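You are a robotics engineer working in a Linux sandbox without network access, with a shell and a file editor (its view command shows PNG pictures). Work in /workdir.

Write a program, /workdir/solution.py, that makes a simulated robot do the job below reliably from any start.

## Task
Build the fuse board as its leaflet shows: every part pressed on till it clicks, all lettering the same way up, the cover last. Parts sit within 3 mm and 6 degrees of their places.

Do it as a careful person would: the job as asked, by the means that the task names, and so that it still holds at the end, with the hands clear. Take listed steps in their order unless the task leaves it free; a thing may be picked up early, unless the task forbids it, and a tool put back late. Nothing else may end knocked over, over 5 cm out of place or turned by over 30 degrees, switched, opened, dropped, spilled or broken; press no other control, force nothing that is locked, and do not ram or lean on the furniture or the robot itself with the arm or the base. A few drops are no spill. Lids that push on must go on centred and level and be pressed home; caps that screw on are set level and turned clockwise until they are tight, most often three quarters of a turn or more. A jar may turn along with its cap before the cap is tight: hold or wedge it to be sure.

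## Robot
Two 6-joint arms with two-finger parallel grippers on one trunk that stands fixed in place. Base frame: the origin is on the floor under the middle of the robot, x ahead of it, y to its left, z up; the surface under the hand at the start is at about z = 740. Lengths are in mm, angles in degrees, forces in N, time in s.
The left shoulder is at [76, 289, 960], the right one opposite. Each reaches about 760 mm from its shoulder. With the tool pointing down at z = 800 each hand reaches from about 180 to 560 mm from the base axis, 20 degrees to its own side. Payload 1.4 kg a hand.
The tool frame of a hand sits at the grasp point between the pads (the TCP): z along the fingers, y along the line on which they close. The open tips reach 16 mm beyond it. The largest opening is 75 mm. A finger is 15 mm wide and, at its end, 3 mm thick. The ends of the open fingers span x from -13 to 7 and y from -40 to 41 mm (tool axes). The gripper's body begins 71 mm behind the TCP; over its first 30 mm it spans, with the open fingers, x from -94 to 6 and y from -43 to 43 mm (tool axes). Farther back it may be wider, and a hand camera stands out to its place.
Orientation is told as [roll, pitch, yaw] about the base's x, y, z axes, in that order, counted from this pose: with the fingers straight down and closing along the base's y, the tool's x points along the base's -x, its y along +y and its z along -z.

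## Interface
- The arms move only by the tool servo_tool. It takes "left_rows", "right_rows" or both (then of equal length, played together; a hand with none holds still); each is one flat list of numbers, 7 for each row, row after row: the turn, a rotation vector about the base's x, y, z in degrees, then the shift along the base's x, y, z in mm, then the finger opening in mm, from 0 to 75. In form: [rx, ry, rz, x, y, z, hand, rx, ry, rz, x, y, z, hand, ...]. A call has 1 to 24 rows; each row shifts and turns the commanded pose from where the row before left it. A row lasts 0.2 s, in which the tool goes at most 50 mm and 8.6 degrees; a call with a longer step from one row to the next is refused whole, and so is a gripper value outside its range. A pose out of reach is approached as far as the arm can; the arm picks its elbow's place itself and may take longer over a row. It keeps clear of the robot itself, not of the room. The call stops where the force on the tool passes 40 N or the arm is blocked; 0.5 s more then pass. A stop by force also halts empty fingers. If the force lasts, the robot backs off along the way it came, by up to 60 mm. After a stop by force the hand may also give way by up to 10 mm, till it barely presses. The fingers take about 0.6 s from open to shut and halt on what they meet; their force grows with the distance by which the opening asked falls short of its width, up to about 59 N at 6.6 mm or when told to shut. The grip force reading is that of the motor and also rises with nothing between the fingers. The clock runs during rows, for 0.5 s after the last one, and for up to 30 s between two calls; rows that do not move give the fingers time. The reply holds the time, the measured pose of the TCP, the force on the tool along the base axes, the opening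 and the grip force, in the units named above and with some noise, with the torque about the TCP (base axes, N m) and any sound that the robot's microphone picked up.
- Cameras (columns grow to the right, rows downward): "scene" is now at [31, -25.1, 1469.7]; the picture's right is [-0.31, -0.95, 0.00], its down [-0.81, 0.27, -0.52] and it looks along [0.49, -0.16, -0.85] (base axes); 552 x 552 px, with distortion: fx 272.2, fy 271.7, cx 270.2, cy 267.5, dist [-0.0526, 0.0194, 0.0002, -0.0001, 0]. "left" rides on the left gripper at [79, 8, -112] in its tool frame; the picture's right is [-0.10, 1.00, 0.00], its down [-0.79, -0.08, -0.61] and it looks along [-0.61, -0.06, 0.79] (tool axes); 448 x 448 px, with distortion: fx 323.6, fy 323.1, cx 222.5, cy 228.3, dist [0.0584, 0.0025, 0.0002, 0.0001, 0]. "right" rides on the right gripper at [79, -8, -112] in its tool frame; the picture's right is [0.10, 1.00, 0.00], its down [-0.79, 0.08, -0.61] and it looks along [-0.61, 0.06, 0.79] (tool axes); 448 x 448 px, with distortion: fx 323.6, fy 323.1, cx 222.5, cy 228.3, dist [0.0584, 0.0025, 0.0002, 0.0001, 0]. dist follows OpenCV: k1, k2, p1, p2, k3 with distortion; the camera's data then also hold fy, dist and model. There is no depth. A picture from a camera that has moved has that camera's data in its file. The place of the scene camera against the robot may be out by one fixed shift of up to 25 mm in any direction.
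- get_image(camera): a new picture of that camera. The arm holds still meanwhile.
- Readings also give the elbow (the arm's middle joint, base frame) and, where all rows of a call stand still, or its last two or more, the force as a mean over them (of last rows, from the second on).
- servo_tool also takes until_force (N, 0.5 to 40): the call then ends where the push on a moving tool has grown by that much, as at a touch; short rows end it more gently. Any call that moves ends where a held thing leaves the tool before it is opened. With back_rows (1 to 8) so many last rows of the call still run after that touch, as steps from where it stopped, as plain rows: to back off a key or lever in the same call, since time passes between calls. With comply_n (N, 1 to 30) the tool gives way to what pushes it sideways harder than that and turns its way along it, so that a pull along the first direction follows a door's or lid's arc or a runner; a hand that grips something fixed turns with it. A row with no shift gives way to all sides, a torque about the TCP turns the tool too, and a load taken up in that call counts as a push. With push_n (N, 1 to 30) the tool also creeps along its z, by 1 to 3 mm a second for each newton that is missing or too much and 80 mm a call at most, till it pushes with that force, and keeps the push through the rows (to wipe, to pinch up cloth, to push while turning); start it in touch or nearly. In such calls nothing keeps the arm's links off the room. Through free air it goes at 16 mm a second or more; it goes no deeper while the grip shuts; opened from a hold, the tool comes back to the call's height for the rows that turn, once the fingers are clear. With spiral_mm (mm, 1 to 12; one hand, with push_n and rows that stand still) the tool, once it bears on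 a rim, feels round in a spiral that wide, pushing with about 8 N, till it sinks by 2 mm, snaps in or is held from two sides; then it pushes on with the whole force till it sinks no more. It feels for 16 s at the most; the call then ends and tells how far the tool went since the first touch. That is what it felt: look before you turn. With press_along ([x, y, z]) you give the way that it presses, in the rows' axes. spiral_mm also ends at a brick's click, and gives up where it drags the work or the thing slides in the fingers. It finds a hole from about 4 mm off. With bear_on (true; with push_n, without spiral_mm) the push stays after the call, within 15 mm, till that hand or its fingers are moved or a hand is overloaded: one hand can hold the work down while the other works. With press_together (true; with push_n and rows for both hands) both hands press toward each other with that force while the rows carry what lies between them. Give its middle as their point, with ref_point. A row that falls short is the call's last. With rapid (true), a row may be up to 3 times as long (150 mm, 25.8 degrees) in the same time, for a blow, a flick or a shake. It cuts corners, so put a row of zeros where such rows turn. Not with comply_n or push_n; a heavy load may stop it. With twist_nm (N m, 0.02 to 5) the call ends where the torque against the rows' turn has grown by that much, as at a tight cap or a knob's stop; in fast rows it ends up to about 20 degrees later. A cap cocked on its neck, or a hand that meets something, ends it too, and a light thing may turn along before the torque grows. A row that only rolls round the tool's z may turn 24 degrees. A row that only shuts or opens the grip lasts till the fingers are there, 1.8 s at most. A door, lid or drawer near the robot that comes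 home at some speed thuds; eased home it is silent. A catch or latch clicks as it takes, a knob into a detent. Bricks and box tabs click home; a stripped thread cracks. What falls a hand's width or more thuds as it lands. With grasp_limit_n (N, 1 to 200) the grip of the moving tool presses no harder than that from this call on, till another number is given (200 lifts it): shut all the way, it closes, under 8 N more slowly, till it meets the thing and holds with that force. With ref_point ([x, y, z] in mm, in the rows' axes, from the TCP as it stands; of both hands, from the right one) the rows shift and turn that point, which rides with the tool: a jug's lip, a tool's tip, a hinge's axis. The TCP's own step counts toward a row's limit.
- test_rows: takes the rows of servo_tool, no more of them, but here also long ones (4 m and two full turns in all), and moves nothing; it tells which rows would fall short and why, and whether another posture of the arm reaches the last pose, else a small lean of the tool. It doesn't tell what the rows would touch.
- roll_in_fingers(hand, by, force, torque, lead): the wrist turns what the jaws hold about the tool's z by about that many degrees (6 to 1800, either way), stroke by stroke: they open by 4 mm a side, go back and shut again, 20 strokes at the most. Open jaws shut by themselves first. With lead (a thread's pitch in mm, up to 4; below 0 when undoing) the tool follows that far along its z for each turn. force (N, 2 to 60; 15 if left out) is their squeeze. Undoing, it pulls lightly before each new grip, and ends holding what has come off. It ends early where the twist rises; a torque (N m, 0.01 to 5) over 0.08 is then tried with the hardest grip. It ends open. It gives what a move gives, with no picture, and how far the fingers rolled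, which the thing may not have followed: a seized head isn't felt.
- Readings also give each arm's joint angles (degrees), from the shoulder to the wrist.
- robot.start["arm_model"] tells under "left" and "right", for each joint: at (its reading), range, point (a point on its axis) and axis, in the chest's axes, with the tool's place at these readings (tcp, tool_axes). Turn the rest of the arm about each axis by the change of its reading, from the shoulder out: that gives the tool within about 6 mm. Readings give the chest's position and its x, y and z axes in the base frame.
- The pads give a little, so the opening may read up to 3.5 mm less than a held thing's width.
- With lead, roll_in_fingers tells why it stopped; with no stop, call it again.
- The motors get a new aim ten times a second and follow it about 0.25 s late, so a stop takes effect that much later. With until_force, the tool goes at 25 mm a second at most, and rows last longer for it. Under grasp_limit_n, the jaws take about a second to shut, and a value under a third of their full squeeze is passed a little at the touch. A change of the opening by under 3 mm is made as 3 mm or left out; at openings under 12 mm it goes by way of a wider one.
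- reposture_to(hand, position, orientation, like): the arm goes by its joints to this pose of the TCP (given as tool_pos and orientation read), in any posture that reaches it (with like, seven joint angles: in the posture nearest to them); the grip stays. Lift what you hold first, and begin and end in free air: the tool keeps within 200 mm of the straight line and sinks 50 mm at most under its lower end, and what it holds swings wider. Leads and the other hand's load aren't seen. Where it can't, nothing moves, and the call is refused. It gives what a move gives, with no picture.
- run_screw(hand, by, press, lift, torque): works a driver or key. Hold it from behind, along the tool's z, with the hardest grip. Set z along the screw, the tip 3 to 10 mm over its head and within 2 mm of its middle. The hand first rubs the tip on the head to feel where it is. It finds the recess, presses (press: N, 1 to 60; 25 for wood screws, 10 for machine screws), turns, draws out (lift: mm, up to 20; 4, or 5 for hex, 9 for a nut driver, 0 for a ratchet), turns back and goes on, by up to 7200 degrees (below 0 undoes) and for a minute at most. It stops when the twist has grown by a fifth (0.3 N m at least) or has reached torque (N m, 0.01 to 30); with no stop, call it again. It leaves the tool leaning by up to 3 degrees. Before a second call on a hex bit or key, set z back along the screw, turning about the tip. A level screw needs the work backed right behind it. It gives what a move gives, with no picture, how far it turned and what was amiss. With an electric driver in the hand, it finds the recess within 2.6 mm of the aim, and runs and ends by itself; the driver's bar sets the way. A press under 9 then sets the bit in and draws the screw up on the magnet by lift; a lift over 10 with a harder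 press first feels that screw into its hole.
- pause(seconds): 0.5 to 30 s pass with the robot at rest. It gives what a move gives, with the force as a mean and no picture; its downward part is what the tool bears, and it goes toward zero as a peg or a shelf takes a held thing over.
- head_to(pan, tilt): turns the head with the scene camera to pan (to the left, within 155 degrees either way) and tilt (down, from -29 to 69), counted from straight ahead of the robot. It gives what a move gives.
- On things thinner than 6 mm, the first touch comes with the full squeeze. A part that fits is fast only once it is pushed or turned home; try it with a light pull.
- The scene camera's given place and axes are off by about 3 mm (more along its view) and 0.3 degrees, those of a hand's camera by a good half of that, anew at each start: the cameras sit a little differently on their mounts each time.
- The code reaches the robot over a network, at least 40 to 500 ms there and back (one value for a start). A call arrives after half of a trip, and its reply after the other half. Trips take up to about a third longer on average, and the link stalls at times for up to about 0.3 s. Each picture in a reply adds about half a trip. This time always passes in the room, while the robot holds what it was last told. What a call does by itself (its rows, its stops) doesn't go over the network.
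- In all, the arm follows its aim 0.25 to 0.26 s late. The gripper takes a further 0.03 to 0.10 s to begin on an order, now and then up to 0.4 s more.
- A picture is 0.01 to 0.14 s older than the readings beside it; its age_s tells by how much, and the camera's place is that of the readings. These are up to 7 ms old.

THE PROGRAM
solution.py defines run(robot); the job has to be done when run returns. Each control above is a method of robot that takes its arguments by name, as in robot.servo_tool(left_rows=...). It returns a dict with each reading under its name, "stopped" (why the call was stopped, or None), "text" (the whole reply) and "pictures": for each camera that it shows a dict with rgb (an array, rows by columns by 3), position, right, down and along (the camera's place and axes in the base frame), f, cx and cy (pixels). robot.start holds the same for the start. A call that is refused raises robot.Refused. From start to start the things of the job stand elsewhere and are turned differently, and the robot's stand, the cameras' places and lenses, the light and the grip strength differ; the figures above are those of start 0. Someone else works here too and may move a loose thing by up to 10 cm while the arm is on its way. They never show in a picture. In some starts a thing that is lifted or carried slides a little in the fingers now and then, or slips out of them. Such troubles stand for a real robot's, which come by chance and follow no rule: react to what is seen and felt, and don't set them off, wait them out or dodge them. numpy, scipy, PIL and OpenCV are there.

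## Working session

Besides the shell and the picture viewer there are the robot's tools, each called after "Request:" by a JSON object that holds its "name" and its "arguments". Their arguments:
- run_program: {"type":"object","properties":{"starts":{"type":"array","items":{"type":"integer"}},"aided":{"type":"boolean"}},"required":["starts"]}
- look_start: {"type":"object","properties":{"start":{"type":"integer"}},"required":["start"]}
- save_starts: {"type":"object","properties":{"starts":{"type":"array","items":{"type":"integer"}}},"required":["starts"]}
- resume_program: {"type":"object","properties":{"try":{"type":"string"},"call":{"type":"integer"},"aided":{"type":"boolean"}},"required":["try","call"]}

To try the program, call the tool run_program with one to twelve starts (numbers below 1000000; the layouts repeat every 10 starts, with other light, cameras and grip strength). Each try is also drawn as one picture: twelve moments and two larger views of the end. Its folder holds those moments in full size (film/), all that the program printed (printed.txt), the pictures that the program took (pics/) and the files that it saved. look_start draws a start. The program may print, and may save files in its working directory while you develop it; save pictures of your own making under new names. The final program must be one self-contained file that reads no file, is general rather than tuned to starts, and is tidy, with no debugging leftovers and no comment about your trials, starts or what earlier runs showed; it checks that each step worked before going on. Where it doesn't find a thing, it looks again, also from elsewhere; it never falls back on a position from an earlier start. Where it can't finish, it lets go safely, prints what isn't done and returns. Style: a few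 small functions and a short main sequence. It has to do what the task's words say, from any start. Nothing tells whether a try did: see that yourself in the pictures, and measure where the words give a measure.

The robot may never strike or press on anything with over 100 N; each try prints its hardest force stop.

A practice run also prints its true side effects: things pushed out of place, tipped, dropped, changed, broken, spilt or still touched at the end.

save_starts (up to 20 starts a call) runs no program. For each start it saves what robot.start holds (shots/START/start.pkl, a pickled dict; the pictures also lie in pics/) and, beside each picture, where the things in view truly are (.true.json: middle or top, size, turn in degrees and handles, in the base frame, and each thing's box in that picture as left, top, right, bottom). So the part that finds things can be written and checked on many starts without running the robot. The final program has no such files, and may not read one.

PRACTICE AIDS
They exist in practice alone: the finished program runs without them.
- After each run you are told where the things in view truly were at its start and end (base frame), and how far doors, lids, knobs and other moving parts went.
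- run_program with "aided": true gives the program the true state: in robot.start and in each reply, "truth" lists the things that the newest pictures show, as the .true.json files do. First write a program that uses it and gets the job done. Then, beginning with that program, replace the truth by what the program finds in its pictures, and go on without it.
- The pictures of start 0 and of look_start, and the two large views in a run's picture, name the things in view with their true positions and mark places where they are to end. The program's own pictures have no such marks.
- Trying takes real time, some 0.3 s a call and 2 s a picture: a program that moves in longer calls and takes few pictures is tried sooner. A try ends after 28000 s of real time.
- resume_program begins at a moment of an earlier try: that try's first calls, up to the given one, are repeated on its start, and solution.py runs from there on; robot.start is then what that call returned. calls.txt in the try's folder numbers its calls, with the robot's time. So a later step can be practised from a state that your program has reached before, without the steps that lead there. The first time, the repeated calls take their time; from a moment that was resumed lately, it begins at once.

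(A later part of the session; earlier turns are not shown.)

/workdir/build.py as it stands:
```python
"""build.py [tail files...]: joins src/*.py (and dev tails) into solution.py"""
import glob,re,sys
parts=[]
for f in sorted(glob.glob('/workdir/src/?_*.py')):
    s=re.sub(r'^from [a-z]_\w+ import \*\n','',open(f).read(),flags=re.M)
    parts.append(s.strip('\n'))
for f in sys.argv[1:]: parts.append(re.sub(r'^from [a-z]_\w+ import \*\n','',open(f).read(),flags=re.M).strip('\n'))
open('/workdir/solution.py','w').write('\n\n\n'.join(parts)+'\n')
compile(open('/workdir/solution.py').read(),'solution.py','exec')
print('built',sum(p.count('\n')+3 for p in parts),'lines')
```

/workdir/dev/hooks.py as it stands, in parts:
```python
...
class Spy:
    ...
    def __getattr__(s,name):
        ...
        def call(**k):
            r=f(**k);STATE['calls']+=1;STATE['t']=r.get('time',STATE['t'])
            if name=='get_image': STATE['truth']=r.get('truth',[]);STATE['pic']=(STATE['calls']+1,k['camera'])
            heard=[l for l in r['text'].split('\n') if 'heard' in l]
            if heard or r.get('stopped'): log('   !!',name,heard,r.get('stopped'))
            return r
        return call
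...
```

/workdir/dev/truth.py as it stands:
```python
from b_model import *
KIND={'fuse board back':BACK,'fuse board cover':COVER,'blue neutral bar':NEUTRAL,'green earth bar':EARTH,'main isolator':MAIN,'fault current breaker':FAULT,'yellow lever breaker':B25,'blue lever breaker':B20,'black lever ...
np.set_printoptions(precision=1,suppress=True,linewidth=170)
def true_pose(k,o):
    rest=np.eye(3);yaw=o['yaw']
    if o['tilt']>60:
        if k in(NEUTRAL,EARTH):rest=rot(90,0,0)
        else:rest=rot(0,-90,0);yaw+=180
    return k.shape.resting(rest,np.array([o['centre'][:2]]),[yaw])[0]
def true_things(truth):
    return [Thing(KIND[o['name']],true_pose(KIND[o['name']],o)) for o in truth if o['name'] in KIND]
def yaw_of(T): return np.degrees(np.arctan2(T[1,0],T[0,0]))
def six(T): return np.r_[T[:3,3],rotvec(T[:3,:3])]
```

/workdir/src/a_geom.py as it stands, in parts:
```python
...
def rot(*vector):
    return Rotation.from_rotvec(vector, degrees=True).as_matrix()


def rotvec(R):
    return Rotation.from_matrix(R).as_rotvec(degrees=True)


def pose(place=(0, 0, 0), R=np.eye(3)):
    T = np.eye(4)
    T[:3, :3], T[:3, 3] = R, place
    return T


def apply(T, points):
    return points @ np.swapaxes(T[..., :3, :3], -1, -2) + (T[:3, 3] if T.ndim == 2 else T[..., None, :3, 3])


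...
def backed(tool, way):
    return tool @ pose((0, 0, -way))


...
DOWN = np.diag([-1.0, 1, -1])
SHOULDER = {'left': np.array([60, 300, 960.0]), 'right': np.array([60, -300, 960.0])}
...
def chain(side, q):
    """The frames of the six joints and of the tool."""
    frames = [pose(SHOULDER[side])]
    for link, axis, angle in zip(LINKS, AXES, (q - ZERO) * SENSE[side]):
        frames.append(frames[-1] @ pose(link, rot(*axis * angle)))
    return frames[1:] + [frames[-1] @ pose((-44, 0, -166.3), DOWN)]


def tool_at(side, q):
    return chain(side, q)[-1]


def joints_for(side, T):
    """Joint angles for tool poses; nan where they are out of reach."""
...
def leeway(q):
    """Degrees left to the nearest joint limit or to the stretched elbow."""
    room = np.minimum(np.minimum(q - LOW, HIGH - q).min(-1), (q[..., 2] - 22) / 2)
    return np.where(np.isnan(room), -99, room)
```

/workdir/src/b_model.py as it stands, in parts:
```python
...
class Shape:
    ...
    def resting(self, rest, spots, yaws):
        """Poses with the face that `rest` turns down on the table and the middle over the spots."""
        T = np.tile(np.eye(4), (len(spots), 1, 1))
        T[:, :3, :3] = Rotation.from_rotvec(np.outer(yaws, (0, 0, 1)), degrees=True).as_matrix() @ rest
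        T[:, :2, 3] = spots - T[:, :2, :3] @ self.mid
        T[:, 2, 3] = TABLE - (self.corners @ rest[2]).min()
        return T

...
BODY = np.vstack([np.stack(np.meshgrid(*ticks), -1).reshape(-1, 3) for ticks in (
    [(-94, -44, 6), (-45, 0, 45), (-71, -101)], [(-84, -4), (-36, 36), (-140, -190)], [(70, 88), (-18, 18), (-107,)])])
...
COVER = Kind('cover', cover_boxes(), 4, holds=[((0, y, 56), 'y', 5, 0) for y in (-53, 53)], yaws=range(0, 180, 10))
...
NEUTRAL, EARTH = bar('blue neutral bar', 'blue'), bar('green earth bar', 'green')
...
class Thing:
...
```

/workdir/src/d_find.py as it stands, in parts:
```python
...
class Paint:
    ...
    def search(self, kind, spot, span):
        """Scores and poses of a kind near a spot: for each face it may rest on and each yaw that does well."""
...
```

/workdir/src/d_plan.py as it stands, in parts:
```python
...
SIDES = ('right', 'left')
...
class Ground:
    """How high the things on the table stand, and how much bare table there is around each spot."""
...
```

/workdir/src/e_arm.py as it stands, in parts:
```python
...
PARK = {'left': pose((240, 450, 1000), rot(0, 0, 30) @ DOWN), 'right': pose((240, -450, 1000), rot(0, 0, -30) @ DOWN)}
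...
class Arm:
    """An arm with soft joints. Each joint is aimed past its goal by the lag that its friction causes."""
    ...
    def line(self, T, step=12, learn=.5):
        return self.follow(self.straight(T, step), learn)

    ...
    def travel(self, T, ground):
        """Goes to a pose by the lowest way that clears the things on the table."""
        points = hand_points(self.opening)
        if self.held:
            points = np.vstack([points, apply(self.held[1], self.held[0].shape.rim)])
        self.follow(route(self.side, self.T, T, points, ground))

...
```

```bash
cd /workdir; awk '$1>=48' runs/018_start24/log.txt | cut -c1-190 | head -90
```

```text
 48  135       follow 22 0.5 err [] [-1.4 -1.8 -1.5] [-0.1  -0.02  0.46 -0.16  0.04 -0.1 ] F [-1.7, -0.3, 2.1]
 49  135     identify back 0.55 [ 365.5 -146.4  752.9] off [-1.1 -6.6] yaw -96 up 1.00 ['fuse board  [369.0, -137.0] y-93 t0 z740.0'] pic 50
 50  138       follow 4 0.9 err [] [-0.3 -0.9 -1.3] [-0.1   0.31 -0.12  0.09  0.06  0.3 ] F [0.4, 0.1, 2.9]
 51  138     match back 0.68 [ 0.3 -2.   0.7 -0.1  0.1 -0.3] pic 52
 52  140       follow 4 0 err [] [-0.9  0.6  1.5] [ 0.2  -0.26  0.06  0.21  0.1   0.17] F [0.0, 2.1, 3.5]
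 54  143       follow 3 0.5 err [] [ 0.  -2.4 -8.4] [-0.34  1.28  0.2  -0.92 -0.07 -0.42] F [0.2, 1.1, -6.9]
 55  143     match back 0.73 [ 1.1  0.2  1.1 -0.1  0.  -0.1] pic 56
 55  143   held w 34.5 [ 1.1  0.2  1.1 -0.1  0.  -0.1]
 55  143 PUT [ 360.9 -140.3  740. ] yaw -73
 56  146       follow 7 0.5 err [] [-6.  -2.6 -7.7] [-0.26  0.74  0.88 -0.51 -0.99 -0.08] F [5.7, 3.9, -5.4]
 57  148       follow 4 0 err [] [-4.6 -4.2  5.4] [-0.19 -0.86 -0.04  2.21 -0.11  0.11] F [-0.7, -1.9, 7.9]
 57  148   let_go [ 356.1 -143.4  765.1] [-0.7, -1.9, 7.9]
 60  151       follow 3 0 err [] [1.4 1.5 3.3] [ 0.06 -0.5  -0.16  0.13 -0.03 -0.05] F [-0.3, -1.0, -3.6]
 62  158       follow 23 0.5 err [] [-1.7 -0.8  5.2] [ 0.2  -0.86 -0.43  0.46  0.79 -0.3 ] F [0.8, 1.1, -3.4]
 64  159   track lost [] shift [-12.5  -6.1  -3.6] back [358.0, -136.0] y-70 t0
 64  159 PICK blue neutral bar [224.4  23.6] left x 45.0 lean 45
 66  167       follow 24 0.5 err [] [-2.4  3.  19.2] [-0.22 -5.73 -1.83  8.31 -0.05 -0.3 ] F [1.3, 1.2, 3.4]
 67  167     identify blue neutral bar 0.64 [234.   22.7 740.9] off [ 9.6 -0.9] yaw 178 up 0.05 ['blue neutra [230.0, 25.0] y-180 t90 z740.0'] pic 68
 68  170       follow 6 0.9 err [] [ 1.   0.6 17.5] [-0.21 -4.79 -0.85  5.59 -0.04 -0.32] F [-2.2, 4.3, 3.1]
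 69  172       follow 2 0.9 err [] [-3.7  3.6 12.4] [ 0.11 -4.22  0.01  4.74  0.3   0.45] F [2.8, 1.5, 4.0]
 70  173       follow 2 0.9 err [] [-2.3  3.7  7. ] [-0.14 -2.59  0.06  3.17  0.17  0.21] F [-0.9, -0.7, 3.4]
 71  174       follow 1 0.9 err [] [-1.8  1.   5.3] [ 0.13 -1.75 -0.09  2.14  0.07  0.06] F [-2.5, 1.9, 2.6]
 72  174     match blue neutral bar 0.60 [-0.3  1.8 -2.8 -0.7  0.   0.2] pic 73
 73  177       follow 5 0 err [] [-4.1  9.4  0.6] [-0.43 -1.56  1.01  2.11  0.45  0.09] F [-2.6, 7.6, 9.5]
 75  180       follow 3 0.5 err [] [-1.5  0.7 18. ] [ 0.15 -5.09 -0.02  4.36  0.06 -0.06] F [0.0, 1.1, -3.9]
 76  180     match blue neutral bar 0.49 [-5.5 -0.4  8.3 -0.1 -2.9  0.8] pic 77
 76  180   held w 54.6 [-5.5 -0.4  8.3 -0.1 -2.9  0.8]
 76  180 PUT [225.   20.7 740. ] yaw 87
 78  183       follow 17 0.5 err [] [12.3 38.   2.4] [-36.59 -26.85   9.37  -4.97 -62.06  46.45] F [-2.8, 5.8, -0.1]
 81  192       follow 44 0 err [] [14.2 23.3 20.2] [-37.66 -29.9   11.2   -7.11 -66.12  48.08] F [-3.2, 4.3, 0.1]
 81  192   let_go [224.5  44.2 793.1] [-3.2, 4.3, 0.1]
 84  197       follow 3 0 err [] [  6.1 -32.7 -11. ] [  6.04  11.19  -2.78 -15.43   4.08  10.53] F [0.5, -0.9, 7.4]
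 86  204       follow 23 0.5 err [] [  2.6 -31.2 -22.2] [ 5.5  -3.7   8.69 -5.13  1.11 11.  ] F [0.4, -1.1, -3.7]
 88  205   track lost [] shift [-12.5  -6.1  -3.6] back [358.0, -136.0] y-70 t0
 88  205 PICK blue neutral bar [221.1   3.7] left x 37.5 lean 52
 90  216       follow 22 0.5 err [] [  0.9 -30.6 -33.3] [  4.97  13.66  -3.48 -13.92   1.37  11.78] F [1.4, 0.0, 3.5]
 91  216     identify blue neutral bar 0.26 [233.8  14.9 741.9] off [12.8 11.2] yaw 157 up 0.01 ['blue neutra [226.0, 9.0] y-172 t90 z740.0'] pic 92
 91  216 Traceback (most recent call last):
  File "solution.py", line 1274, in run
    try: _run(Spy(robot))
         ~~~~^^^^^^^^^^^^
  File "solution.py", line 1188, in run
    work(bench)
    ~~~~^^^^^^^
  File "solution.py", line 1284, in work
    _work(bench)
    ~~~~~^^^^^^^
  File "solution.py", line 1173, in work
    arm = pick(bench, move.thing, move.side, move.grasp)
  File "solution.py", line 1237, in g
    r=f(*a,**k)
  File "solution.py", line 1042, in pick
    T = recognise(bench, arm, thing)
  File "solution.py", line 1027, in recognise
    raise Trouble(f'the {thing.kind.name} is not as expected')
<run_path>.Trouble: the blue neutral bar is not as expected
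```

View /workdir/runs/018_start24/film.png

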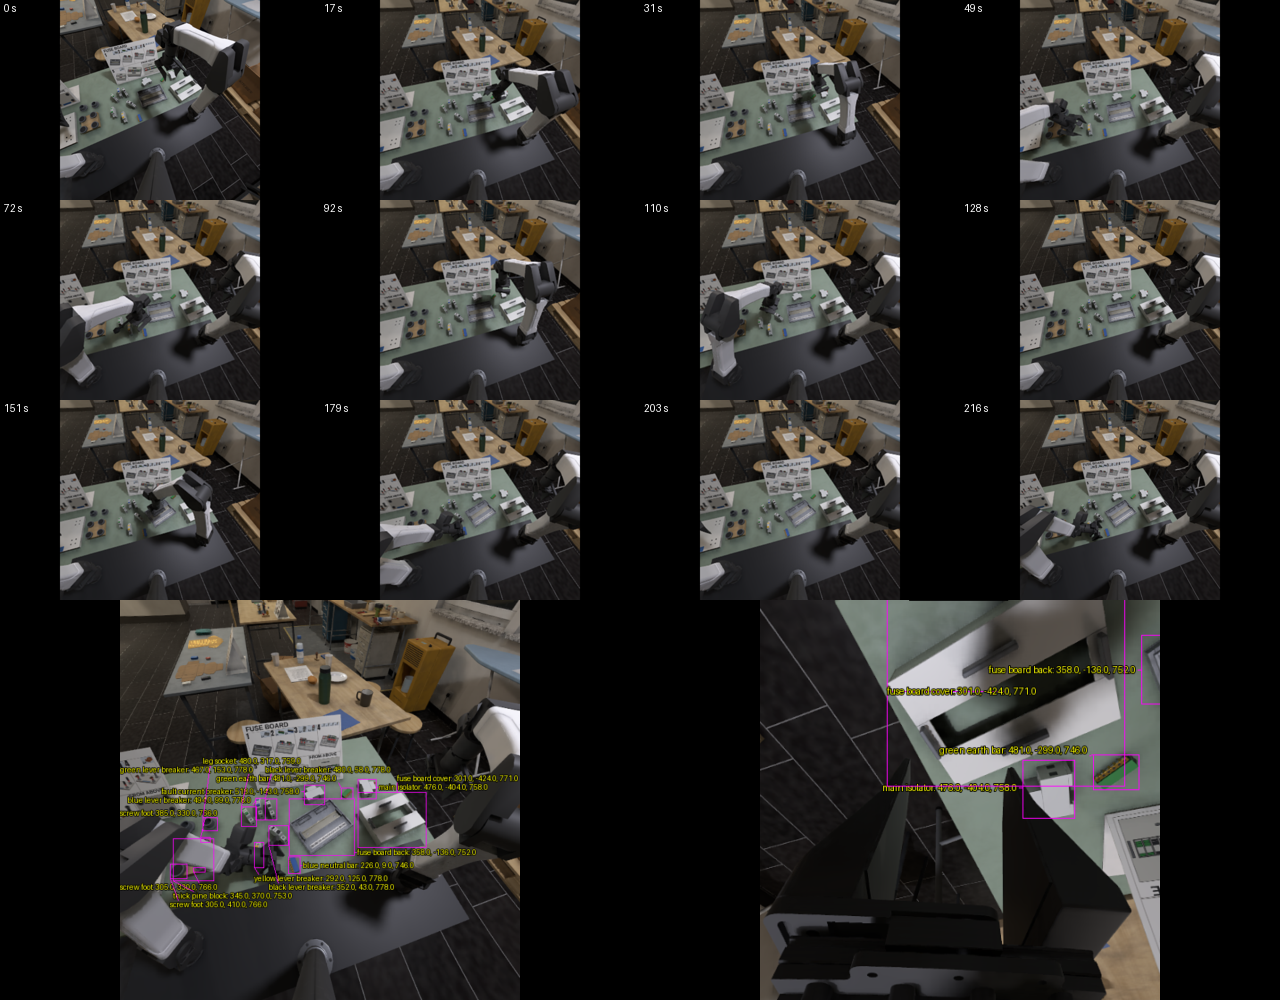

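```bash
cd /workdir; python3 - <<'E'
s=open('dev/hooks.py').read()
s=s.replace("""            heard=[l for l in r['text'].split('\\n') if 'heard' in l]
""","""            heard=[l[:300] for l in r['text'].split('\\n') if l.strip() and not l.startswith(('time:','left_','right_','chest','head pan','truth'))] if name!='get_image' else []
""")
open('dev/hooks.py','w').write(s)
E
cat > dev/t1.py <<'E'
def run(robot):
    robot=Spy(robot)
    a=Arm(robot,'left');print(a.q,a.reply['left_joint angles'])
    g=[g for g in NEUTRAL.grasps if g.axis=='x' and g.angle==45]
    T=NEUTRAL.shape.resting(rot(90,0,0),np.array([[224.4,23.6]]),[179])[0]
    for k in g:
        U=backed(T@k.T,75);q=joints_for('left',U);print(q)
        if leeway(q)>0:
            a.opening=70
            a.travel(U,Ground([Thing(COVER,pose((250,120,780)))][:0]));print(a.q,a.reply['left_joint angles'],a.reply['left_elbow']);print(a.reply['text'])
E
python3 build.py dev/truth.py dev/hooks.py dev/t1.py
```

```text
built 1292 lines
```

Request:
{"name": "resume_program", "arguments": {"try": "018_start24", "call": 64, "aided": true}}

```text
start 24: the program ran to its end; ended at 169 s after 5 calls; force stops 0; side effects: none; picture: runs/019_start24/film.png
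truly, at the start (base frame, mm): fuse board back middle [369.0, -137.0, 752.0], turned -93.0 degrees; blue neutral bar middle [230.0, 25.0, 746.0], turned -180.0 degrees; green earth bar middle [481.0, -299.0, 746.0], turned -58.0 degrees; main isolator middle [476.0, -404.0, 758.0], turned -93.0 degrees; fault current breaker middle [518.0, -143.0, 758.0], turned 12.0 degrees; yellow lever breaker middle [274.0, 121.0, 778.0], turned -91.0 degrees; blue lever breaker middle [494.0, 99.0, 778.0], turned -89.0 degrees; black lever breaker middle [480.0, 58.0, 778.0], turned -79.0 degrees; black lever breaker middle [352.0, 43.0, 778.0], turned -53.0 degrees; green lever breaker middle [467.0, 153.0, 778.0], turned -66.0 degrees; green lever breaker middle [345.0, 186.0, 778.0], turned -91.0 degrees; fuse board cover middle [301.0, -424.0, 771.0], turned -82.0 degrees; screw foot middle [305.0, 410.0, 766.0], turned -90.0 degrees; screw foot middle [305.0, 330.0, 766.0], turned -90.0 degrees; screw foot middle [385.0, 410.0, 766.0], turned -90.0 degrees; thick pine block middle [345.0, 370.0, 753.0], turned -90.0 degrees
truly, at the end (base frame, mm): fuse board back middle [358.0, -136.0, 752.0], turned -70.0 degrees; blue neutral bar middle [228.0, 20.0, 746.0], turned 175.0 degrees; green earth bar middle [481.0, -299.0, 746.0], turned -58.0 degrees; main isolator middle [476.0, -404.0, 758.0], turned -93.0 degrees; fault current breaker middle [518.0, -143.0, 758.0], turned 12.0 degrees; yellow lever breaker middle [269.0, 75.0, 749.0], turned 85.0 degrees; blue lever breaker middle [494.0, 99.0, 778.0], turned -89.0 degrees; black lever breaker middle [480.0, 58.0, 778.0], turned -79.0 degrees; black lever breaker middle [352.0, 43.0, 778.0], turned -53.0 degrees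; green lever breaker middle [467.0, 153.0, 778.0], turned -66.0 degrees; green lever breaker middle [345.0, 186.0, 778.0], turned -91.0 degrees; fuse board cover middle [301.0, -424.0, 771.0], turned -82.0 degrees; screw foot middle [305.0, 330.0, 766.0], turned -90.0 degrees; screw foot middle [385.0, 330.0, 766.0], turned -90.0 degrees; thick pine block middle [345.0, 370.0, 753.0], turned -90.0 degrees; screw foot middle [305.0, 410.0, 766.0], turned -90.0 degrees
[-38.3   1.   99.1  80.1  90.   -7.9] [-38.3, 1.0, 0.0, 99.1, 80.1, 90.0, -7.9]
[ 36.4  -0.7 156.9  -6.3  54.8 -44.9]
[ 35.8  -2.2 156.8  -5.5  54.6 -45.2] [35.7, -2.2, 0.0, 156.8, -5.5, 54.5, -45.3] [68.0, 293.9, 1224.0]
time: 166.5
left_tool_pos: [229.0, 90.8, 817.0]
left_orientation: [1.2, -45.6, -91.6]
left_ft_force: [6.4, -1.6, -1.4]
left_mean force: [5.32, -1.19, -1.89]
left_wrist_torque: [0.17, 0.09, 0.1]
left_width: 70.0
left_grip_force: 0.1
left_joint angles: [35.7, -2.2, 0.0, 156.8, -5.5, 54.5, -45.3]
left_elbow: [68.0, 293.9, 1224.0]
right_tool_pos: [238.5, -451.5, 1006.2]
right_orientation: [-0.9, -0.9, -29.7]
right_ft_force: [1.3, 0.5, -2.4]
right_mean force: [1.06, 0.0, -3.04]
right_wrist_torque: [-0.03, -0.08, 0.07]
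right_width: 48.4
right_grip_force: 0.2
right_joint angles: [-38.2, 0.4, 0.0, 98.1, 80.4, 90.8, -8.5]
right_elbow: [76.9, -313.9, 1224.0]
left joints allow a turn about the tool's z of: [10.0, -40.0]
chest position: [0.2, 0.1, 960.0]
chest axes: [[1.0, 0.0, 0.0], [0.0, 1.0, 0.0], [0.0, 0.0, 1.0]]
head pan, tilt: [-15.0, 55.1]
[ 19.9  16.6 163.3 -17.8  48.  115.9]
[ 35.7  -2.2 156.9  -5.8  54.6 -43. ] [35.6, -2.1, 0.0, 156.8, -5.7, 54.5, -43.1] [68.0, 293.9, 1224.0]
time: 168.9
left_tool_pos: [227.7, 90.8, 816.9]
left_orientation: [-0.9, -45.7, -88.5]
left_ft_force: [0.9, 0.0, 2.3]
left_wrist_torque: [0.14, -0.02, 0.03]
left_width: 70.0
left_grip_force: 0.0
left_joint angles: [35.6, -2.1, 0.0, 156.8, -5.7, 54.5, -43.1]
left_elbow: [68.0, 293.9, 1224.0]
left hand out of reach, approached as far as the arm can: row 1 (row 1: the arm would meet the robot's body; short by 1.0 mm and 4.0 degrees)
right_tool_pos: [238.5, -451.6, 1006.4]
right_orientation: [-0.9, -1.0, -29.7]
right_ft_force: [0.6, -0.6, -2.1]
right_wrist_torque: [-0.05, -0.1, 0.04]
right_width: 48.4
right_grip_force: 0.0
right_joint angles: [-38.2, 0.4, 0.0, 98.0, 80.5, 90.8, -8.5]
right_elbow: [76.9, -313.9, 1224.0]
left joints allow a turn about the tool's z of: [0.0, -30.0]
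chest position: [0.2, 0.1, 960.0]
chest axes: [[1.0, 0.0, 0.0], [0.0, 1.0, 0.0], [0.0, 0.0, 1.0]]
head pan, tilt: [-15.0, 55.1]
```

```bash
cd /workdir; cat > dev/t2.py <<'E'
import pickle,re
def run(robot):
    arms={s:Arm(robot,s) for s in SIDES}
    for a in arms.values(): a.travel(PARK[a.side],Ground())
    rng=np.random.default_rng(int(robot.start['pictures']['scene']['f']*100));out=[];shown=0
    for n in range(700):
        side=SIDES[n%2];a=arms[side]
        while True:
            p=rng.uniform((190,-600,750),(520,300,960));lean=rng.uniform(0,75);h=rng.uniform(0,2*np.pi)
            if side=='left':p[1]*=-1
            T=pose(p,rot(lean*np.cos(h),lean*np.sin(h),0)@rot(0,0,rng.uniform(0,360))@DOWN);q=joints_for(side,T)
            if leeway(q)>0 and (q[2]>115 or rng.random()<.25):break
        path=np.linspace(a.aim,q,25);rows=[]
        for A,B in itertools.pairwise(tool_at(side,q) for q in path): rows+=[*rotvec(B[:3,:3]@A[:3,:3].T),*(B-A)[:3,3],75]
        try: t=robot.test_rows(**{side+'_rows':rows})['text']
        except robot.Refused as e: t='refused '+str(e)
        out.append((side,path,t))
        if shown<4 and 'short' in t and 'row' in t and n>3: print(q,t[:600]);shown+=1
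    print(out[0][2][:300])
    pickle.dump(out,open('self.pkl','wb'))
E
python3 build.py dev/truth.py dev/t2.py
```

```text
built 1226 lines
```

Request:
{"name": "run_program", "arguments": {"starts": [24,25], "aided": true}}

```text
start 24: the program ran to its end; ended at 85 s after 704 calls; force stops 0; side effects: none; picture: runs/020_start24/film.png
truly, at the start (base frame, mm): fuse board back middle [369.0, -137.0, 752.0], turned -93.0 degrees; blue neutral bar middle [230.0, 25.0, 746.0], turned -180.0 degrees; green earth bar middle [481.0, -299.0, 746.0], turned -58.0 degrees; main isolator middle [476.0, -404.0, 758.0], turned -93.0 degrees; fault current breaker middle [518.0, -143.0, 758.0], turned 12.0 degrees; yellow lever breaker middle [274.0, 121.0, 778.0], turned -91.0 degrees; blue lever breaker middle [494.0, 99.0, 778.0], turned -89.0 degrees; black lever breaker middle [480.0, 58.0, 778.0], turned -79.0 degrees; black lever breaker middle [352.0, 43.0, 778.0], turned -53.0 degrees; green lever breaker middle [467.0, 153.0, 778.0], turned -66.0 degrees; green lever breaker middle [345.0, 186.0, 778.0], turned -91.0 degrees; fuse board cover middle [301.0, -424.0, 771.0], turned -82.0 degrees; screw foot middle [305.0, 410.0, 766.0], turned -90.0 degrees; screw foot middle [305.0, 330.0, 766.0], turned -90.0 degrees; screw foot middle [385.0, 410.0, 766.0], turned -90.0 degrees; thick pine block middle [345.0, 370.0, 753.0], turned -90.0 degrees
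truly, at the end (base frame, mm): fuse board back middle [369.0, -137.0, 752.0], turned -93.0 degrees; blue neutral bar middle [230.0, 25.0, 746.0], turned -180.0 degrees; green earth bar middle [481.0, -299.0, 746.0], turned -58.0 degrees; main isolator middle [476.0, -404.0, 758.0], turned -93.0 degrees; fault current breaker middle [518.0, -143.0, 758.0], turned 12.0 degrees; yellow lever breaker middle [274.0, 121.0, 778.0], turned -91.0 degrees; blue lever breaker middle [494.0, 99.0, 778.0], turned -89.0 degrees; black lever breaker middle [480.0, 58.0, 778.0], turned -79.0 degrees; black lever breaker middle [352.0, 43.0, 778.0], turned -53.0 degrees; green lever breaker middle [467.0, 153.0, 778.0], turned -66.0 degrees; green lever breaker middle [345.0, 186.0, 778.0], turned -91.0 degrees; fuse board cover middle [301.0, -424.0, 771.0], turned -82.0 degrees; screw foot middle [305.0, 410.0, 766.0], turned -90.0 degrees; screw foot middle [305.0, 330.0, 766.0], turned -90.0 degrees; screw foot middle [385.0, 410.0, 766.0], turned -90.0 degrees; thick pine block middle [345.0, 370.0, 753.0], turned -90.0 degrees
[-76.1 -63.5 159.4  54.6  32.4 -17.5] right hand would fall short: row 15, 16, 17, 18, 19, 20, 21, 22, 23, 24 (row 15: the arm would meet the robot's body; short by 6.0 mm and 3.0 degrees; no clear posture reaches the last pose from here)
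[ 36.3 -12.3 160.8  32.5 151.  -20.1] right hand would fall short: row 24 (row 24: the arm would meet the robot's body; short by 3.0 mm and 4.0 degrees; no clear posture reaches the last pose from here; it does with the tool turned by [1.0, 9.0, -12.0] degrees about the base axes)
[ 69.9  52.4 102.  -25.6  62.7 -79.4] left hand would fall short: row 23, 24 (row 23: the arm would meet the robot's body; short by 4.0 mm and 1.0 degrees; no clear posture reaches the last pose from here; it does with the tool turned by [-12.0, 17.0, -21.0] degrees about the base axes)
[ 55.4  20.6 136.2  14.5  84.1 -82.6] right hand would fall short: row 23, 24 (row 23: the arm would meet the robot's body; short by 10.0 mm and 3.0 degrees; no clear posture reaches the last pose from here; it does with the tool turned by [-2.0, 29.0, 5.0] degrees about the base axes)
every row is in reach

start 25: the program ran to its end; ended at 123 s after 704 calls; force stops 0; side effects: none; picture: runs/020_start25/film.png
truly, at the start (base frame, mm): fuse board back middle [470.0, -163.0, 752.0], turned 77.0 degrees; blue neutral bar middle [281.0, 12.0, 746.0], turned -88.0 degrees; green earth bar middle [255.0, -134.0, 746.0], turned -126.0 degrees; fault current breaker middle [265.0, -255.0, 758.0], turned -116.0 degrees; yellow lever breaker middle [341.0, 105.0, 778.0], turned -105.0 degrees; blue lever breaker middle [499.0, 92.0, 778.0], turned -92.0 degrees; black lever breaker middle [538.0, 9.0, 778.0], turned -63.0 degrees; black lever breaker middle [407.0, 18.0, 778.0], turned -90.0 degrees; green lever breaker middle [547.0, 200.0, 778.0], turned -121.0 degrees; green lever breaker middle [364.0, 205.0, 778.0], turned -72.0 degrees; fuse board cover middle [325.0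, -422.0, 771.0], turned -90.0 degrees; screw foot middle [355.0, 330.0, 766.0], turned -90.0 degrees; screw foot middle [435.0, 330.0, 766.0], turned -90.0 degrees; thick pine block middle [395.0, 370.0, 753.0], turned -90.0 degrees; screw foot middle [355.0, 410.0, 766.0], turned -90.0 degrees; leg socket middle [530.0, 317.0, 759.0], turned -93.0 degrees
truly, at the end (base frame, mm): fuse board back middle [470.0, -163.0, 752.0], turned 77.0 degrees; blue neutral bar middle [281.0, 12.0, 746.0], turned -88.0 degrees; green earth bar middle [255.0, -134.0, 746.0], turned -126.0 degrees; main isolator middle [670.0, -446.0, 758.0], turned 136.0 degrees; fault current breaker middle [265.0, -255.0, 758.0], turned -116.0 degrees; yellow lever breaker middle [341.0, 105.0, 778.0], turned -105.0 degrees; blue lever breaker middle [499.0, 92.0, 778.0], turned -92.0 degrees; black lever breaker middle [538.0, 9.0, 778.0], turned -63.0 degrees; black lever breaker middle [407.0, 18.0, 778.0], turned -90.0 degrees; green lever breaker middle [547.0, 200.0, 778.0], turned -121.0 degrees; green lever breaker middle [364.0, 205.0, 778.0], turned -72.0 degrees; fuse board cover middle [325.0, -422.0, 771.0], turned -90.0 degrees; screw foot middle [355.0, 410.0, 766.0], turned -90.0 degrees; screw foot middle [355.0, 330.0, 766.0], turned -90.0 degrees; screw foot middle [435.0, 410.0, 766.0], turned -90.0 degrees; thick pine block middle [395.0, 370.0, 753.0], turned -90.0 degrees
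[ 27.7  18.7 140.8  16.1  95.8  40.2] left hand would fall short: row 24 (row 24: the arm would meet the robot's body; short by 7.0 mm and 0.0 degrees; no clear posture reaches the last pose from here; it does with the tool turned by [-13.0, 8.0, -1.0] degrees about the base axes)
[ 77.4  55.2 100.3  85.8 143.7 -62.3] right hand would fall short: row 23, 24 (row 23: the arm would meet the robot's body; short by 22.0 mm and 8.0 degrees; no clear posture reaches the last pose from here; it does with the tool turned by [13.0, 20.0, -18.0] degrees about the base axes)
[ 68.3   6.1 155.9   1.   91.4 -94.3] left hand would fall short: row 20, 21, 22, 23, 24 (row 20: the arm would meet the robot's body; short by 20.0 mm and 7.0 degrees; no clear posture reaches the last pose from here)
[-63.   25.4 165.9 -41.5  38.2  41.2] right hand would fall short: row 22, 23, 24 (row 22: the arm would meet the robot's body; short by 3.0 mm and 1.0 degrees; no clear posture reaches the last pose from here; it does with the tool turned by [-1.0, 15.0, 1.0] degrees about the base axes)
right hand would fall short: row 22, 23, 24 (row 22: the arm would meet the robot's body; short by 11.0 mm and 4.0 degrees; no clear posture reaches the last pose from here)
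```

```bash
cd /workdir; cat > dev/selfc.py <<'E'
import sys;sys.path[:0]=['/workdir/src']
from b_model import *
import pickle,re,glob,collections
np.set_printoptions(precision=0,suppress=True,linewidth=170)
D=[o for f in glob.glob('/workdir/runs/020*/self.pkl') for o in pickle.load(open(f,'rb'))]
why=collections.Counter();good=[];bad=[]
for side,path,t in D:
    m=re.search(r'\(row (\d+): ([^;]*);',t)
    why[m.group(2) if m else t[:40]]+=1
    if m:
        k=int(m.group(1))
        if 'body' in m.group(2): bad.append((side,path[k]))
        good+=[(side,q) for q in path[max(1,k-4):k]]
    else: good+=[(side,q) for q in path[-7::2]]
if __name__=='__main__':
    print(why,len(good),len(bad))
    im=np.full((900,1500,3),255,np.uint8)
    def P(side,q):
        F=chain(side,q);w=F[4][:3,3].copy();c=apply(F[-1],np.array([79.,0,-112]));return w,c,F[-1][:3,3]
    for L,col,r in((good,(0,190,0),1),(bad,(0,0,255),2)):
        for side,q in L:
            w,c,t=P(side,q);m=np.array([1,-1 if side=='left' else 1,1])
            for j,p in enumerate((w*m,c*m)):
                cv2.circle(im,(int(300-p[1]*.55+j*750-100),int(430-p[0]*.65)),r,col,-1)
                s=p-SHOULDER['right'];cv2.circle(im,(int(20+np.hypot(*s[:2])*1.1+j*750),int(700-s[2]*1.0)),r,col,-1)
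    cv2.imwrite('/workdir/m.png',im)
E
python3 dev/selfc.py
```

```text
Counter({'every row is in reach': 1222, "the arm would meet the robot's body": 178}) 5600 178
```

View /workdir/m.png

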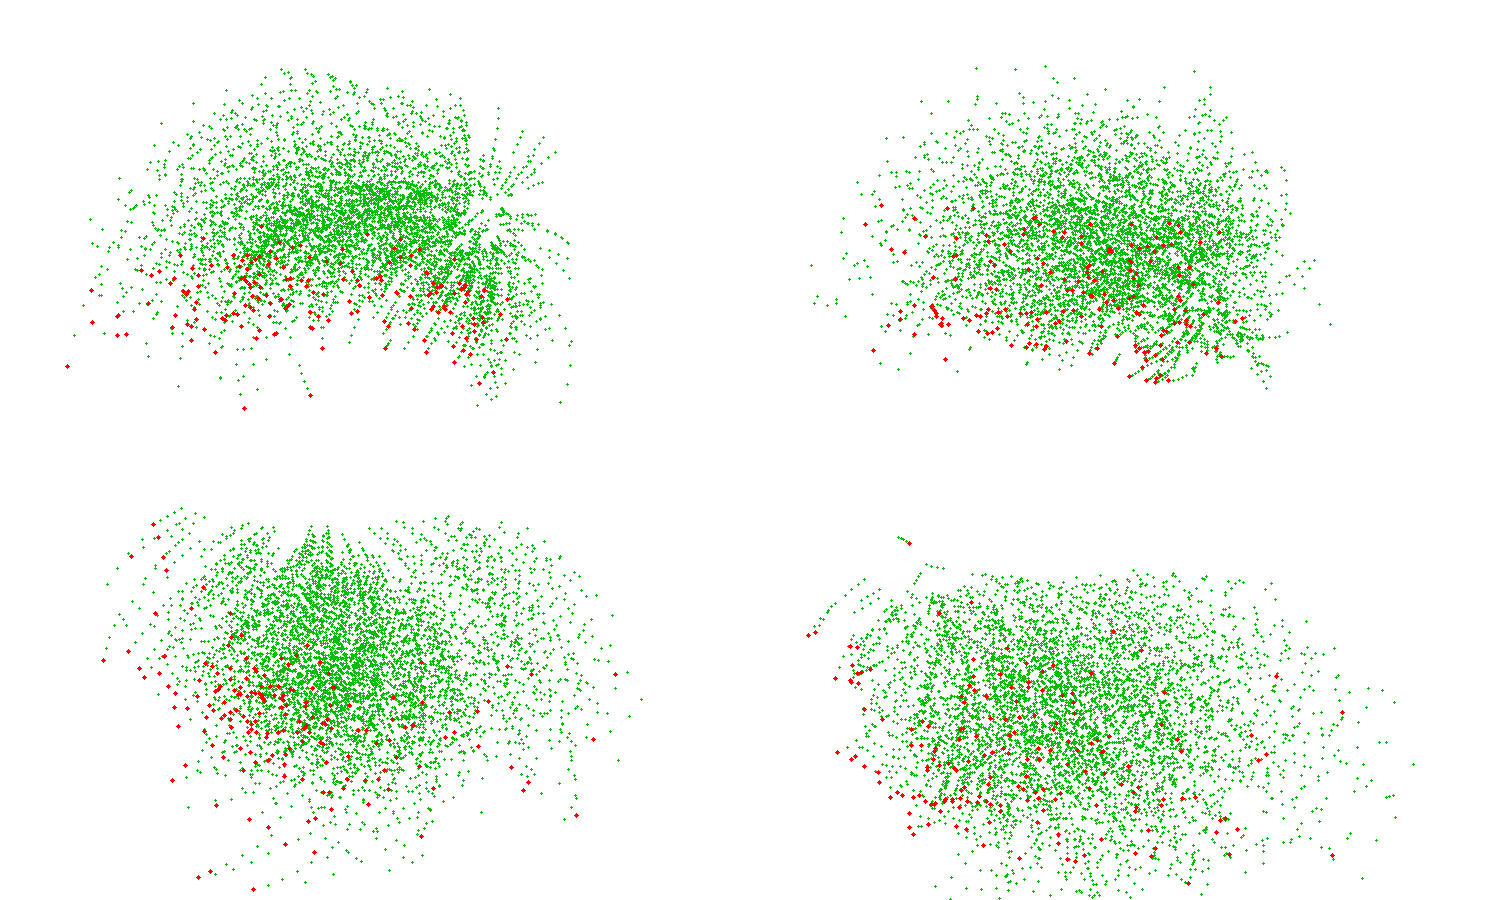

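```bash
cd /workdir/dev; cat > selfc2.py <<'E'
from selfc import *
def P(side,q):
    F=chain(side,q);m=np.array([1,-1 if side=='left' else 1,1])
    return np.array([F[3][:3,3],F[4][:3,3],apply(F[-1],np.array([79.,0,-112])),apply(F[-1],np.array([-44.,0,-90])),F[-1][:3,3]])*m
G=np.array([P(*o) for o in good]);B=np.array([P(*o) for o in bad])
im=np.full((1000,1500,3),255,np.uint8)
# samples which the camera / J4 cannot explain are drawn apart
camx=B[:,2,0]<195
for j,k in enumerate((0,2)):
    for L,col,r in((G,(0,190,0),1),(B[camx],(255,0,0),3),(B[~camx],(0,0,255),3)):
        for p in L[:,k]:
            cv2.circle(im,(int(250-p[1]*.7+j*750),int(450-p[0]*1.2)),r,col,-1)
            cv2.circle(im,(int(100+p[0]*1.6+j*750),int(1000-(p[2]-740)*1.1)),r,col,-1)
    for x in (100,150,200):
        cv2.line(im,(j*750,int(450-x*1.2)),(j*750+740,int(450-x*1.2)),0);cv2.line(im,(int(100+x*1.6+j*750),500),(int(100+x*1.6+j*750),1000),0)
    for y in (-300,0,300): cv2.line(im,(int(250-y*.7+j*750),0),(int(250-y*.7+j*750),480),0)
    for z in (800,900,1000): cv2.line(im,(j*750,int(1000-(z-740)*1.1)),(j*750+740,int(1000-(z-740)*1.1)),0)
cv2.imwrite('/workdir/m.png',im)
E
python3 selfc2.py
```

```text
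(no output)
```

View /workdir/m.png

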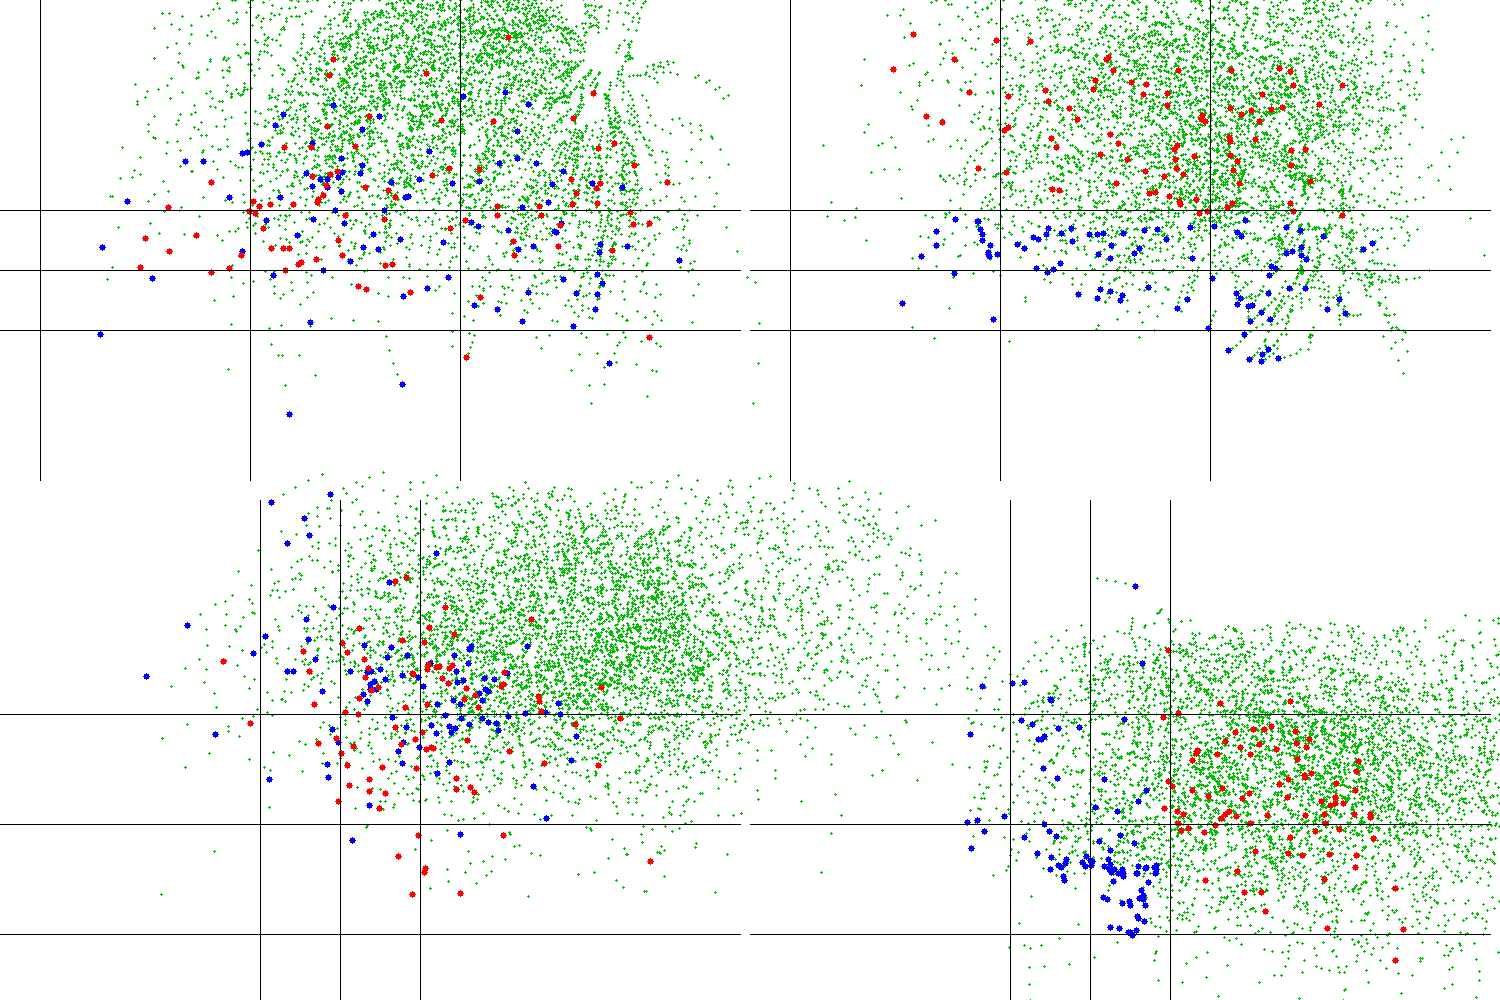

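```bash
cd /workdir/dev; cat > selfc3.py <<'E'
from selfc import *
from scipy.optimize import minimize
def Ts(L): return np.array([tool_at(s,q) for s,q in L]),np.array([SHOULDER[s] for s,q in L]),np.array([q for s,q in L])
TG,SG,QG=Ts(good);TB,SB,QB=Ts(bad)
PTS=np.array([(79,0,-112),(-44,0,-166),(-44,40,-85),(-44,-40,-85),(-10,35,-10),(-10,-35,-10)],float)
def gap(p,T,S):
    P=apply(T,PTS);r=np.array([p[0],p[1],p[2],p[2],p[3],p[3]])
    d=np.stack([P[...,0]-p[4],P[...,2]-p[5]],-1);plate=norm(d.clip(0),axis=-1)+np.minimum(d.max(-1),0)-r
    col=norm(P[...,:2]-S[:,None,:2]-(p[8],0),axis=-1)-r-p[6]
    pole=norm(P[...,:2]-(p[9],0),axis=-1)-r-p[7]
    return np.stack([plate.min(1),col.min(1),pole.min(1)],1)
def loss(p):
    return np.logaddexp(0,-gap(p,TG,SG).min(1)/4).sum()+3*np.minimum(np.logaddexp(0,gap(p,TB,SB).min(1)/4),4).sum()+.001*((p-p0)**2).sum()
p0=np.array([35,45,40,20,150,830,50,50,0,0.]);p=minimize(loss,p0,method='Powell').x
g,b=gap(p,TG,SG),gap(p,TB,SB)
print(p,'good<0',(g.min(1)<0).sum(),(g.min(1)<-10).sum(),'bad>0',(b.min(1)>0).sum(),'>10',(b.min(1)>10).sum(),'>25',(b.min(1)>25).sum(),np.bincount(b.argmin(1)))
for k in np.argsort(-b.min(1))[:14]: print(bad[k][0][0],QB[k],b[k],TB[k][:3,3],apply(TB[k],PTS[:2]).ravel())
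E
python3 selfc3.py
```

```text
[  2.  25.   9.   5. 184. 864.  74.  76.  -2. -25.] good<0 164 77 bad>0 73 >10 28 >25 4 [157  20   1]
r [ 79.  50.  69.  79. 109. -90.] [ 29. 299. 113.] [233.  72. 859.] [278. 106. 984. 147. 134. 994.]
r [-53.   9. 139.  45.  63.  62.] [ 28.  96. 365.] [ 254. -379.  849.] [ 259. -365.  985.  196. -483.  973.]
r [ 46.  36. 142. -43.  33. -82.] [ 25. 201. 160.] [246.  56. 787.] [341. -43. 776. 268. -87. 881.]
l [ 48.  25. 140.  68. 129. -75.] [ 25.  40. 165.] [230. 317. 880.] [287. 239. 977. 190. 159. 932.]
l [ 65.  50. 102. -21.  64. -76.] [ 24. 349. 189.] [ 265. -230.  775.] [ 346. -124.  805.  246. -106.  893.]
l [  39.  -19.  143.   68.   99. -102.] [ 43.  23. 186.] [206. 267. 895.] [ 275.  287. 1011.  180.  201. 1051.]
l [ 76.  43.  86.  22. 101. -57.] [ 23. 364. 148.] [ 255. -188.  838.] [ 273.  -83.  924.  175. -150.  985.]
r [ 68.   8. 136.  64. 112. -88.] [23. 64. 93.] [ 211. -203.  870.] [ 263. -159.  989.  141. -103.  991.]
r [-48.  33. 130.  60.  50.  76.] [ 23.  95. 343.] [ 277. -334.  844.] [ 318. -400.  957.  223. -483.  911.]
r [ 76.  41. 109.  64. 154. -64.] [ 22. 192.  62.] [291. -60. 897.] [ 232.   -9. 1010.  138.   15.  916.]
l [  65.   35.  122.  -43.   45. -114.] [ 21. 293. 155.] [ 204. -220.  907.] [ 317. -153.  948.  226.  -54.  947.]
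r [ 52.  10. 138.  17.  85. -89.] [ 21. 166. 163.] [273. -77. 807.] [ 325. -153.  909.  224.  -91.  971.]
r [ 50.  11. 137.  32. 100. -80.] [ 20. 127. 167.] [ 268. -162.  813.] [ 304. -209.  937.  220. -110.  969.]
l [  62.   34.  126.  -10.   76. -100.] [ 20. 245. 144.] [266. -81. 757.] [341.  -4. 842. 221.  -3. 903.]
```

```bash
cd /workdir/dev; cat > selfc3.py <<'E'
from selfc import *
from scipy.optimize import minimize
def Ts(L): return np.array([tool_at(s,q) for s,q in L]),np.array([SHOULDER[s] for s,q in L]),np.array([q for s,q in L])
TG,SG,QG=Ts(good);TB,SB,QB=Ts(bad)
near=(apply(TG,BODY)[...,0].min(1)<260);TG,SG=TG[near],SG[near]
def gap(p,T,S):
    PTS=np.array([(p[10],0,p[11]),(-44,0,p[12]),(p[13],p[14],p[15]),(p[13],-p[14],p[15]),(p[16],p[17],p[18]),(p[16],-p[17],p[18])])
    P=apply(T,PTS);r=np.array([p[0],p[1],p[2],p[2],p[3],p[3]])
    d=np.stack([P[...,0]-p[4],P[...,2]-p[5]],-1);plate=norm(d.clip(0),axis=-1)+np.minimum(d.max(-1),0)-r
    col=norm(P[...,:2]-S[:,None,:2]-(p[8],0),axis=-1)-r-p[6]
    pole=norm(P[...,:2]-(p[9],0),axis=-1)-r-p[7]
    return np.stack([plate.min(1),col.min(1),pole.min(1)],1)
def loss(p):
    return np.logaddexp(0,-gap(p,TG,SG).min(1)/3).sum()+3*np.minimum(np.logaddexp(0,gap(p,TB,SB).min(1)/3),8).sum()+.002*((p-p0)**2).sum()
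p0=np.array([30,45,30,20,150,830,50,50,0,0.,79,-112,-166,-80,30,-90,-10,35,-10]);p=minimize(loss,p0,method='BFGS').x
g,b=gap(p,TG,SG),gap(p,TB,SB)
print(p,loss(p),'good<0',(g.min(1)<0).sum(),(g.min(1)<-10).sum(),'bad>0',(b.min(1)>0).sum(),'>10',(b.min(1)>10).sum(),'>25',(b.min(1)>25).sum(),np.bincount(b.argmin(1)))
for k in np.argsort(-b.min(1))[:8]: print(bad[k][0][0],QB[k],b[k],TB[k][:3,3])
for k in np.argsort(g.min(1))[:8]: print('good',g[k],TG[k][:3,3],apply(TG[k],np.array([79.,0,-112])))
E
python3 selfc3.py
```

```text
[   2.   21.    6.   21.  188.  860.   78.   78.   -1.  -10.   75. -107. -151.  -65.   36.  -71.  -16.   14.  -26.] 1502.8721457810893 good<0 171 83 bad>0 58 >10 8 >25 0 [158  19   1]
l [-48.  53. 150. -65.  47.  91.] [ 22. 150. 409.] [370. 431. 748.]
l [-41.  64. 148. -59.  17. 111.] [ 22. 116. 365.] [346. 321. 769.]
l [  65.   35.  122.  -43.   45. -114.] [ 19. 302. 137.] [ 204. -220.  907.]
l [ 76.  43.  86.  22. 101. -57.] [ 18. 363. 146.] [ 255. -188.  838.]
l [  65.   53.  117.  -17.  159. -109.] [ 17. 268. 138.] [377.  21. 812.]
l [  39.  -19.  143.   68.   99. -102.] [ 36.  15. 179.] [206. 267. 895.]
r [-53.   9. 139.  45.  63.  62.] [ 13.  96. 362.] [ 254. -379.  849.]
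r [-48.  -7. 150.  39.  27.  11.] [ 61.  10. 263.] [ 262. -298.  920.]
good [-91. 189. 495.] [ 195. -588.  762.] [ 162. -692.  844.]
good [-79. 165. 468.] [206. 531. 765.] [206. 526. 902.]
good [-75. 184. 489.] [235. 549. 773.] [ 99. 560. 787.]
good [-72. 128. 413.] [233. 446. 779.] [112. 510. 770.]
good [-72. 125. 411.] [234. 444. 771.] [112. 505. 754.]
good [-72. 130. 416.] [232. 448. 786.] [113. 515. 786.]
good [-72. 123. 408.] [235. 442. 764.] [113. 499. 740.]
good [-71.  91. 397.] [227. 548. 820.] [109. 485. 790.]
```

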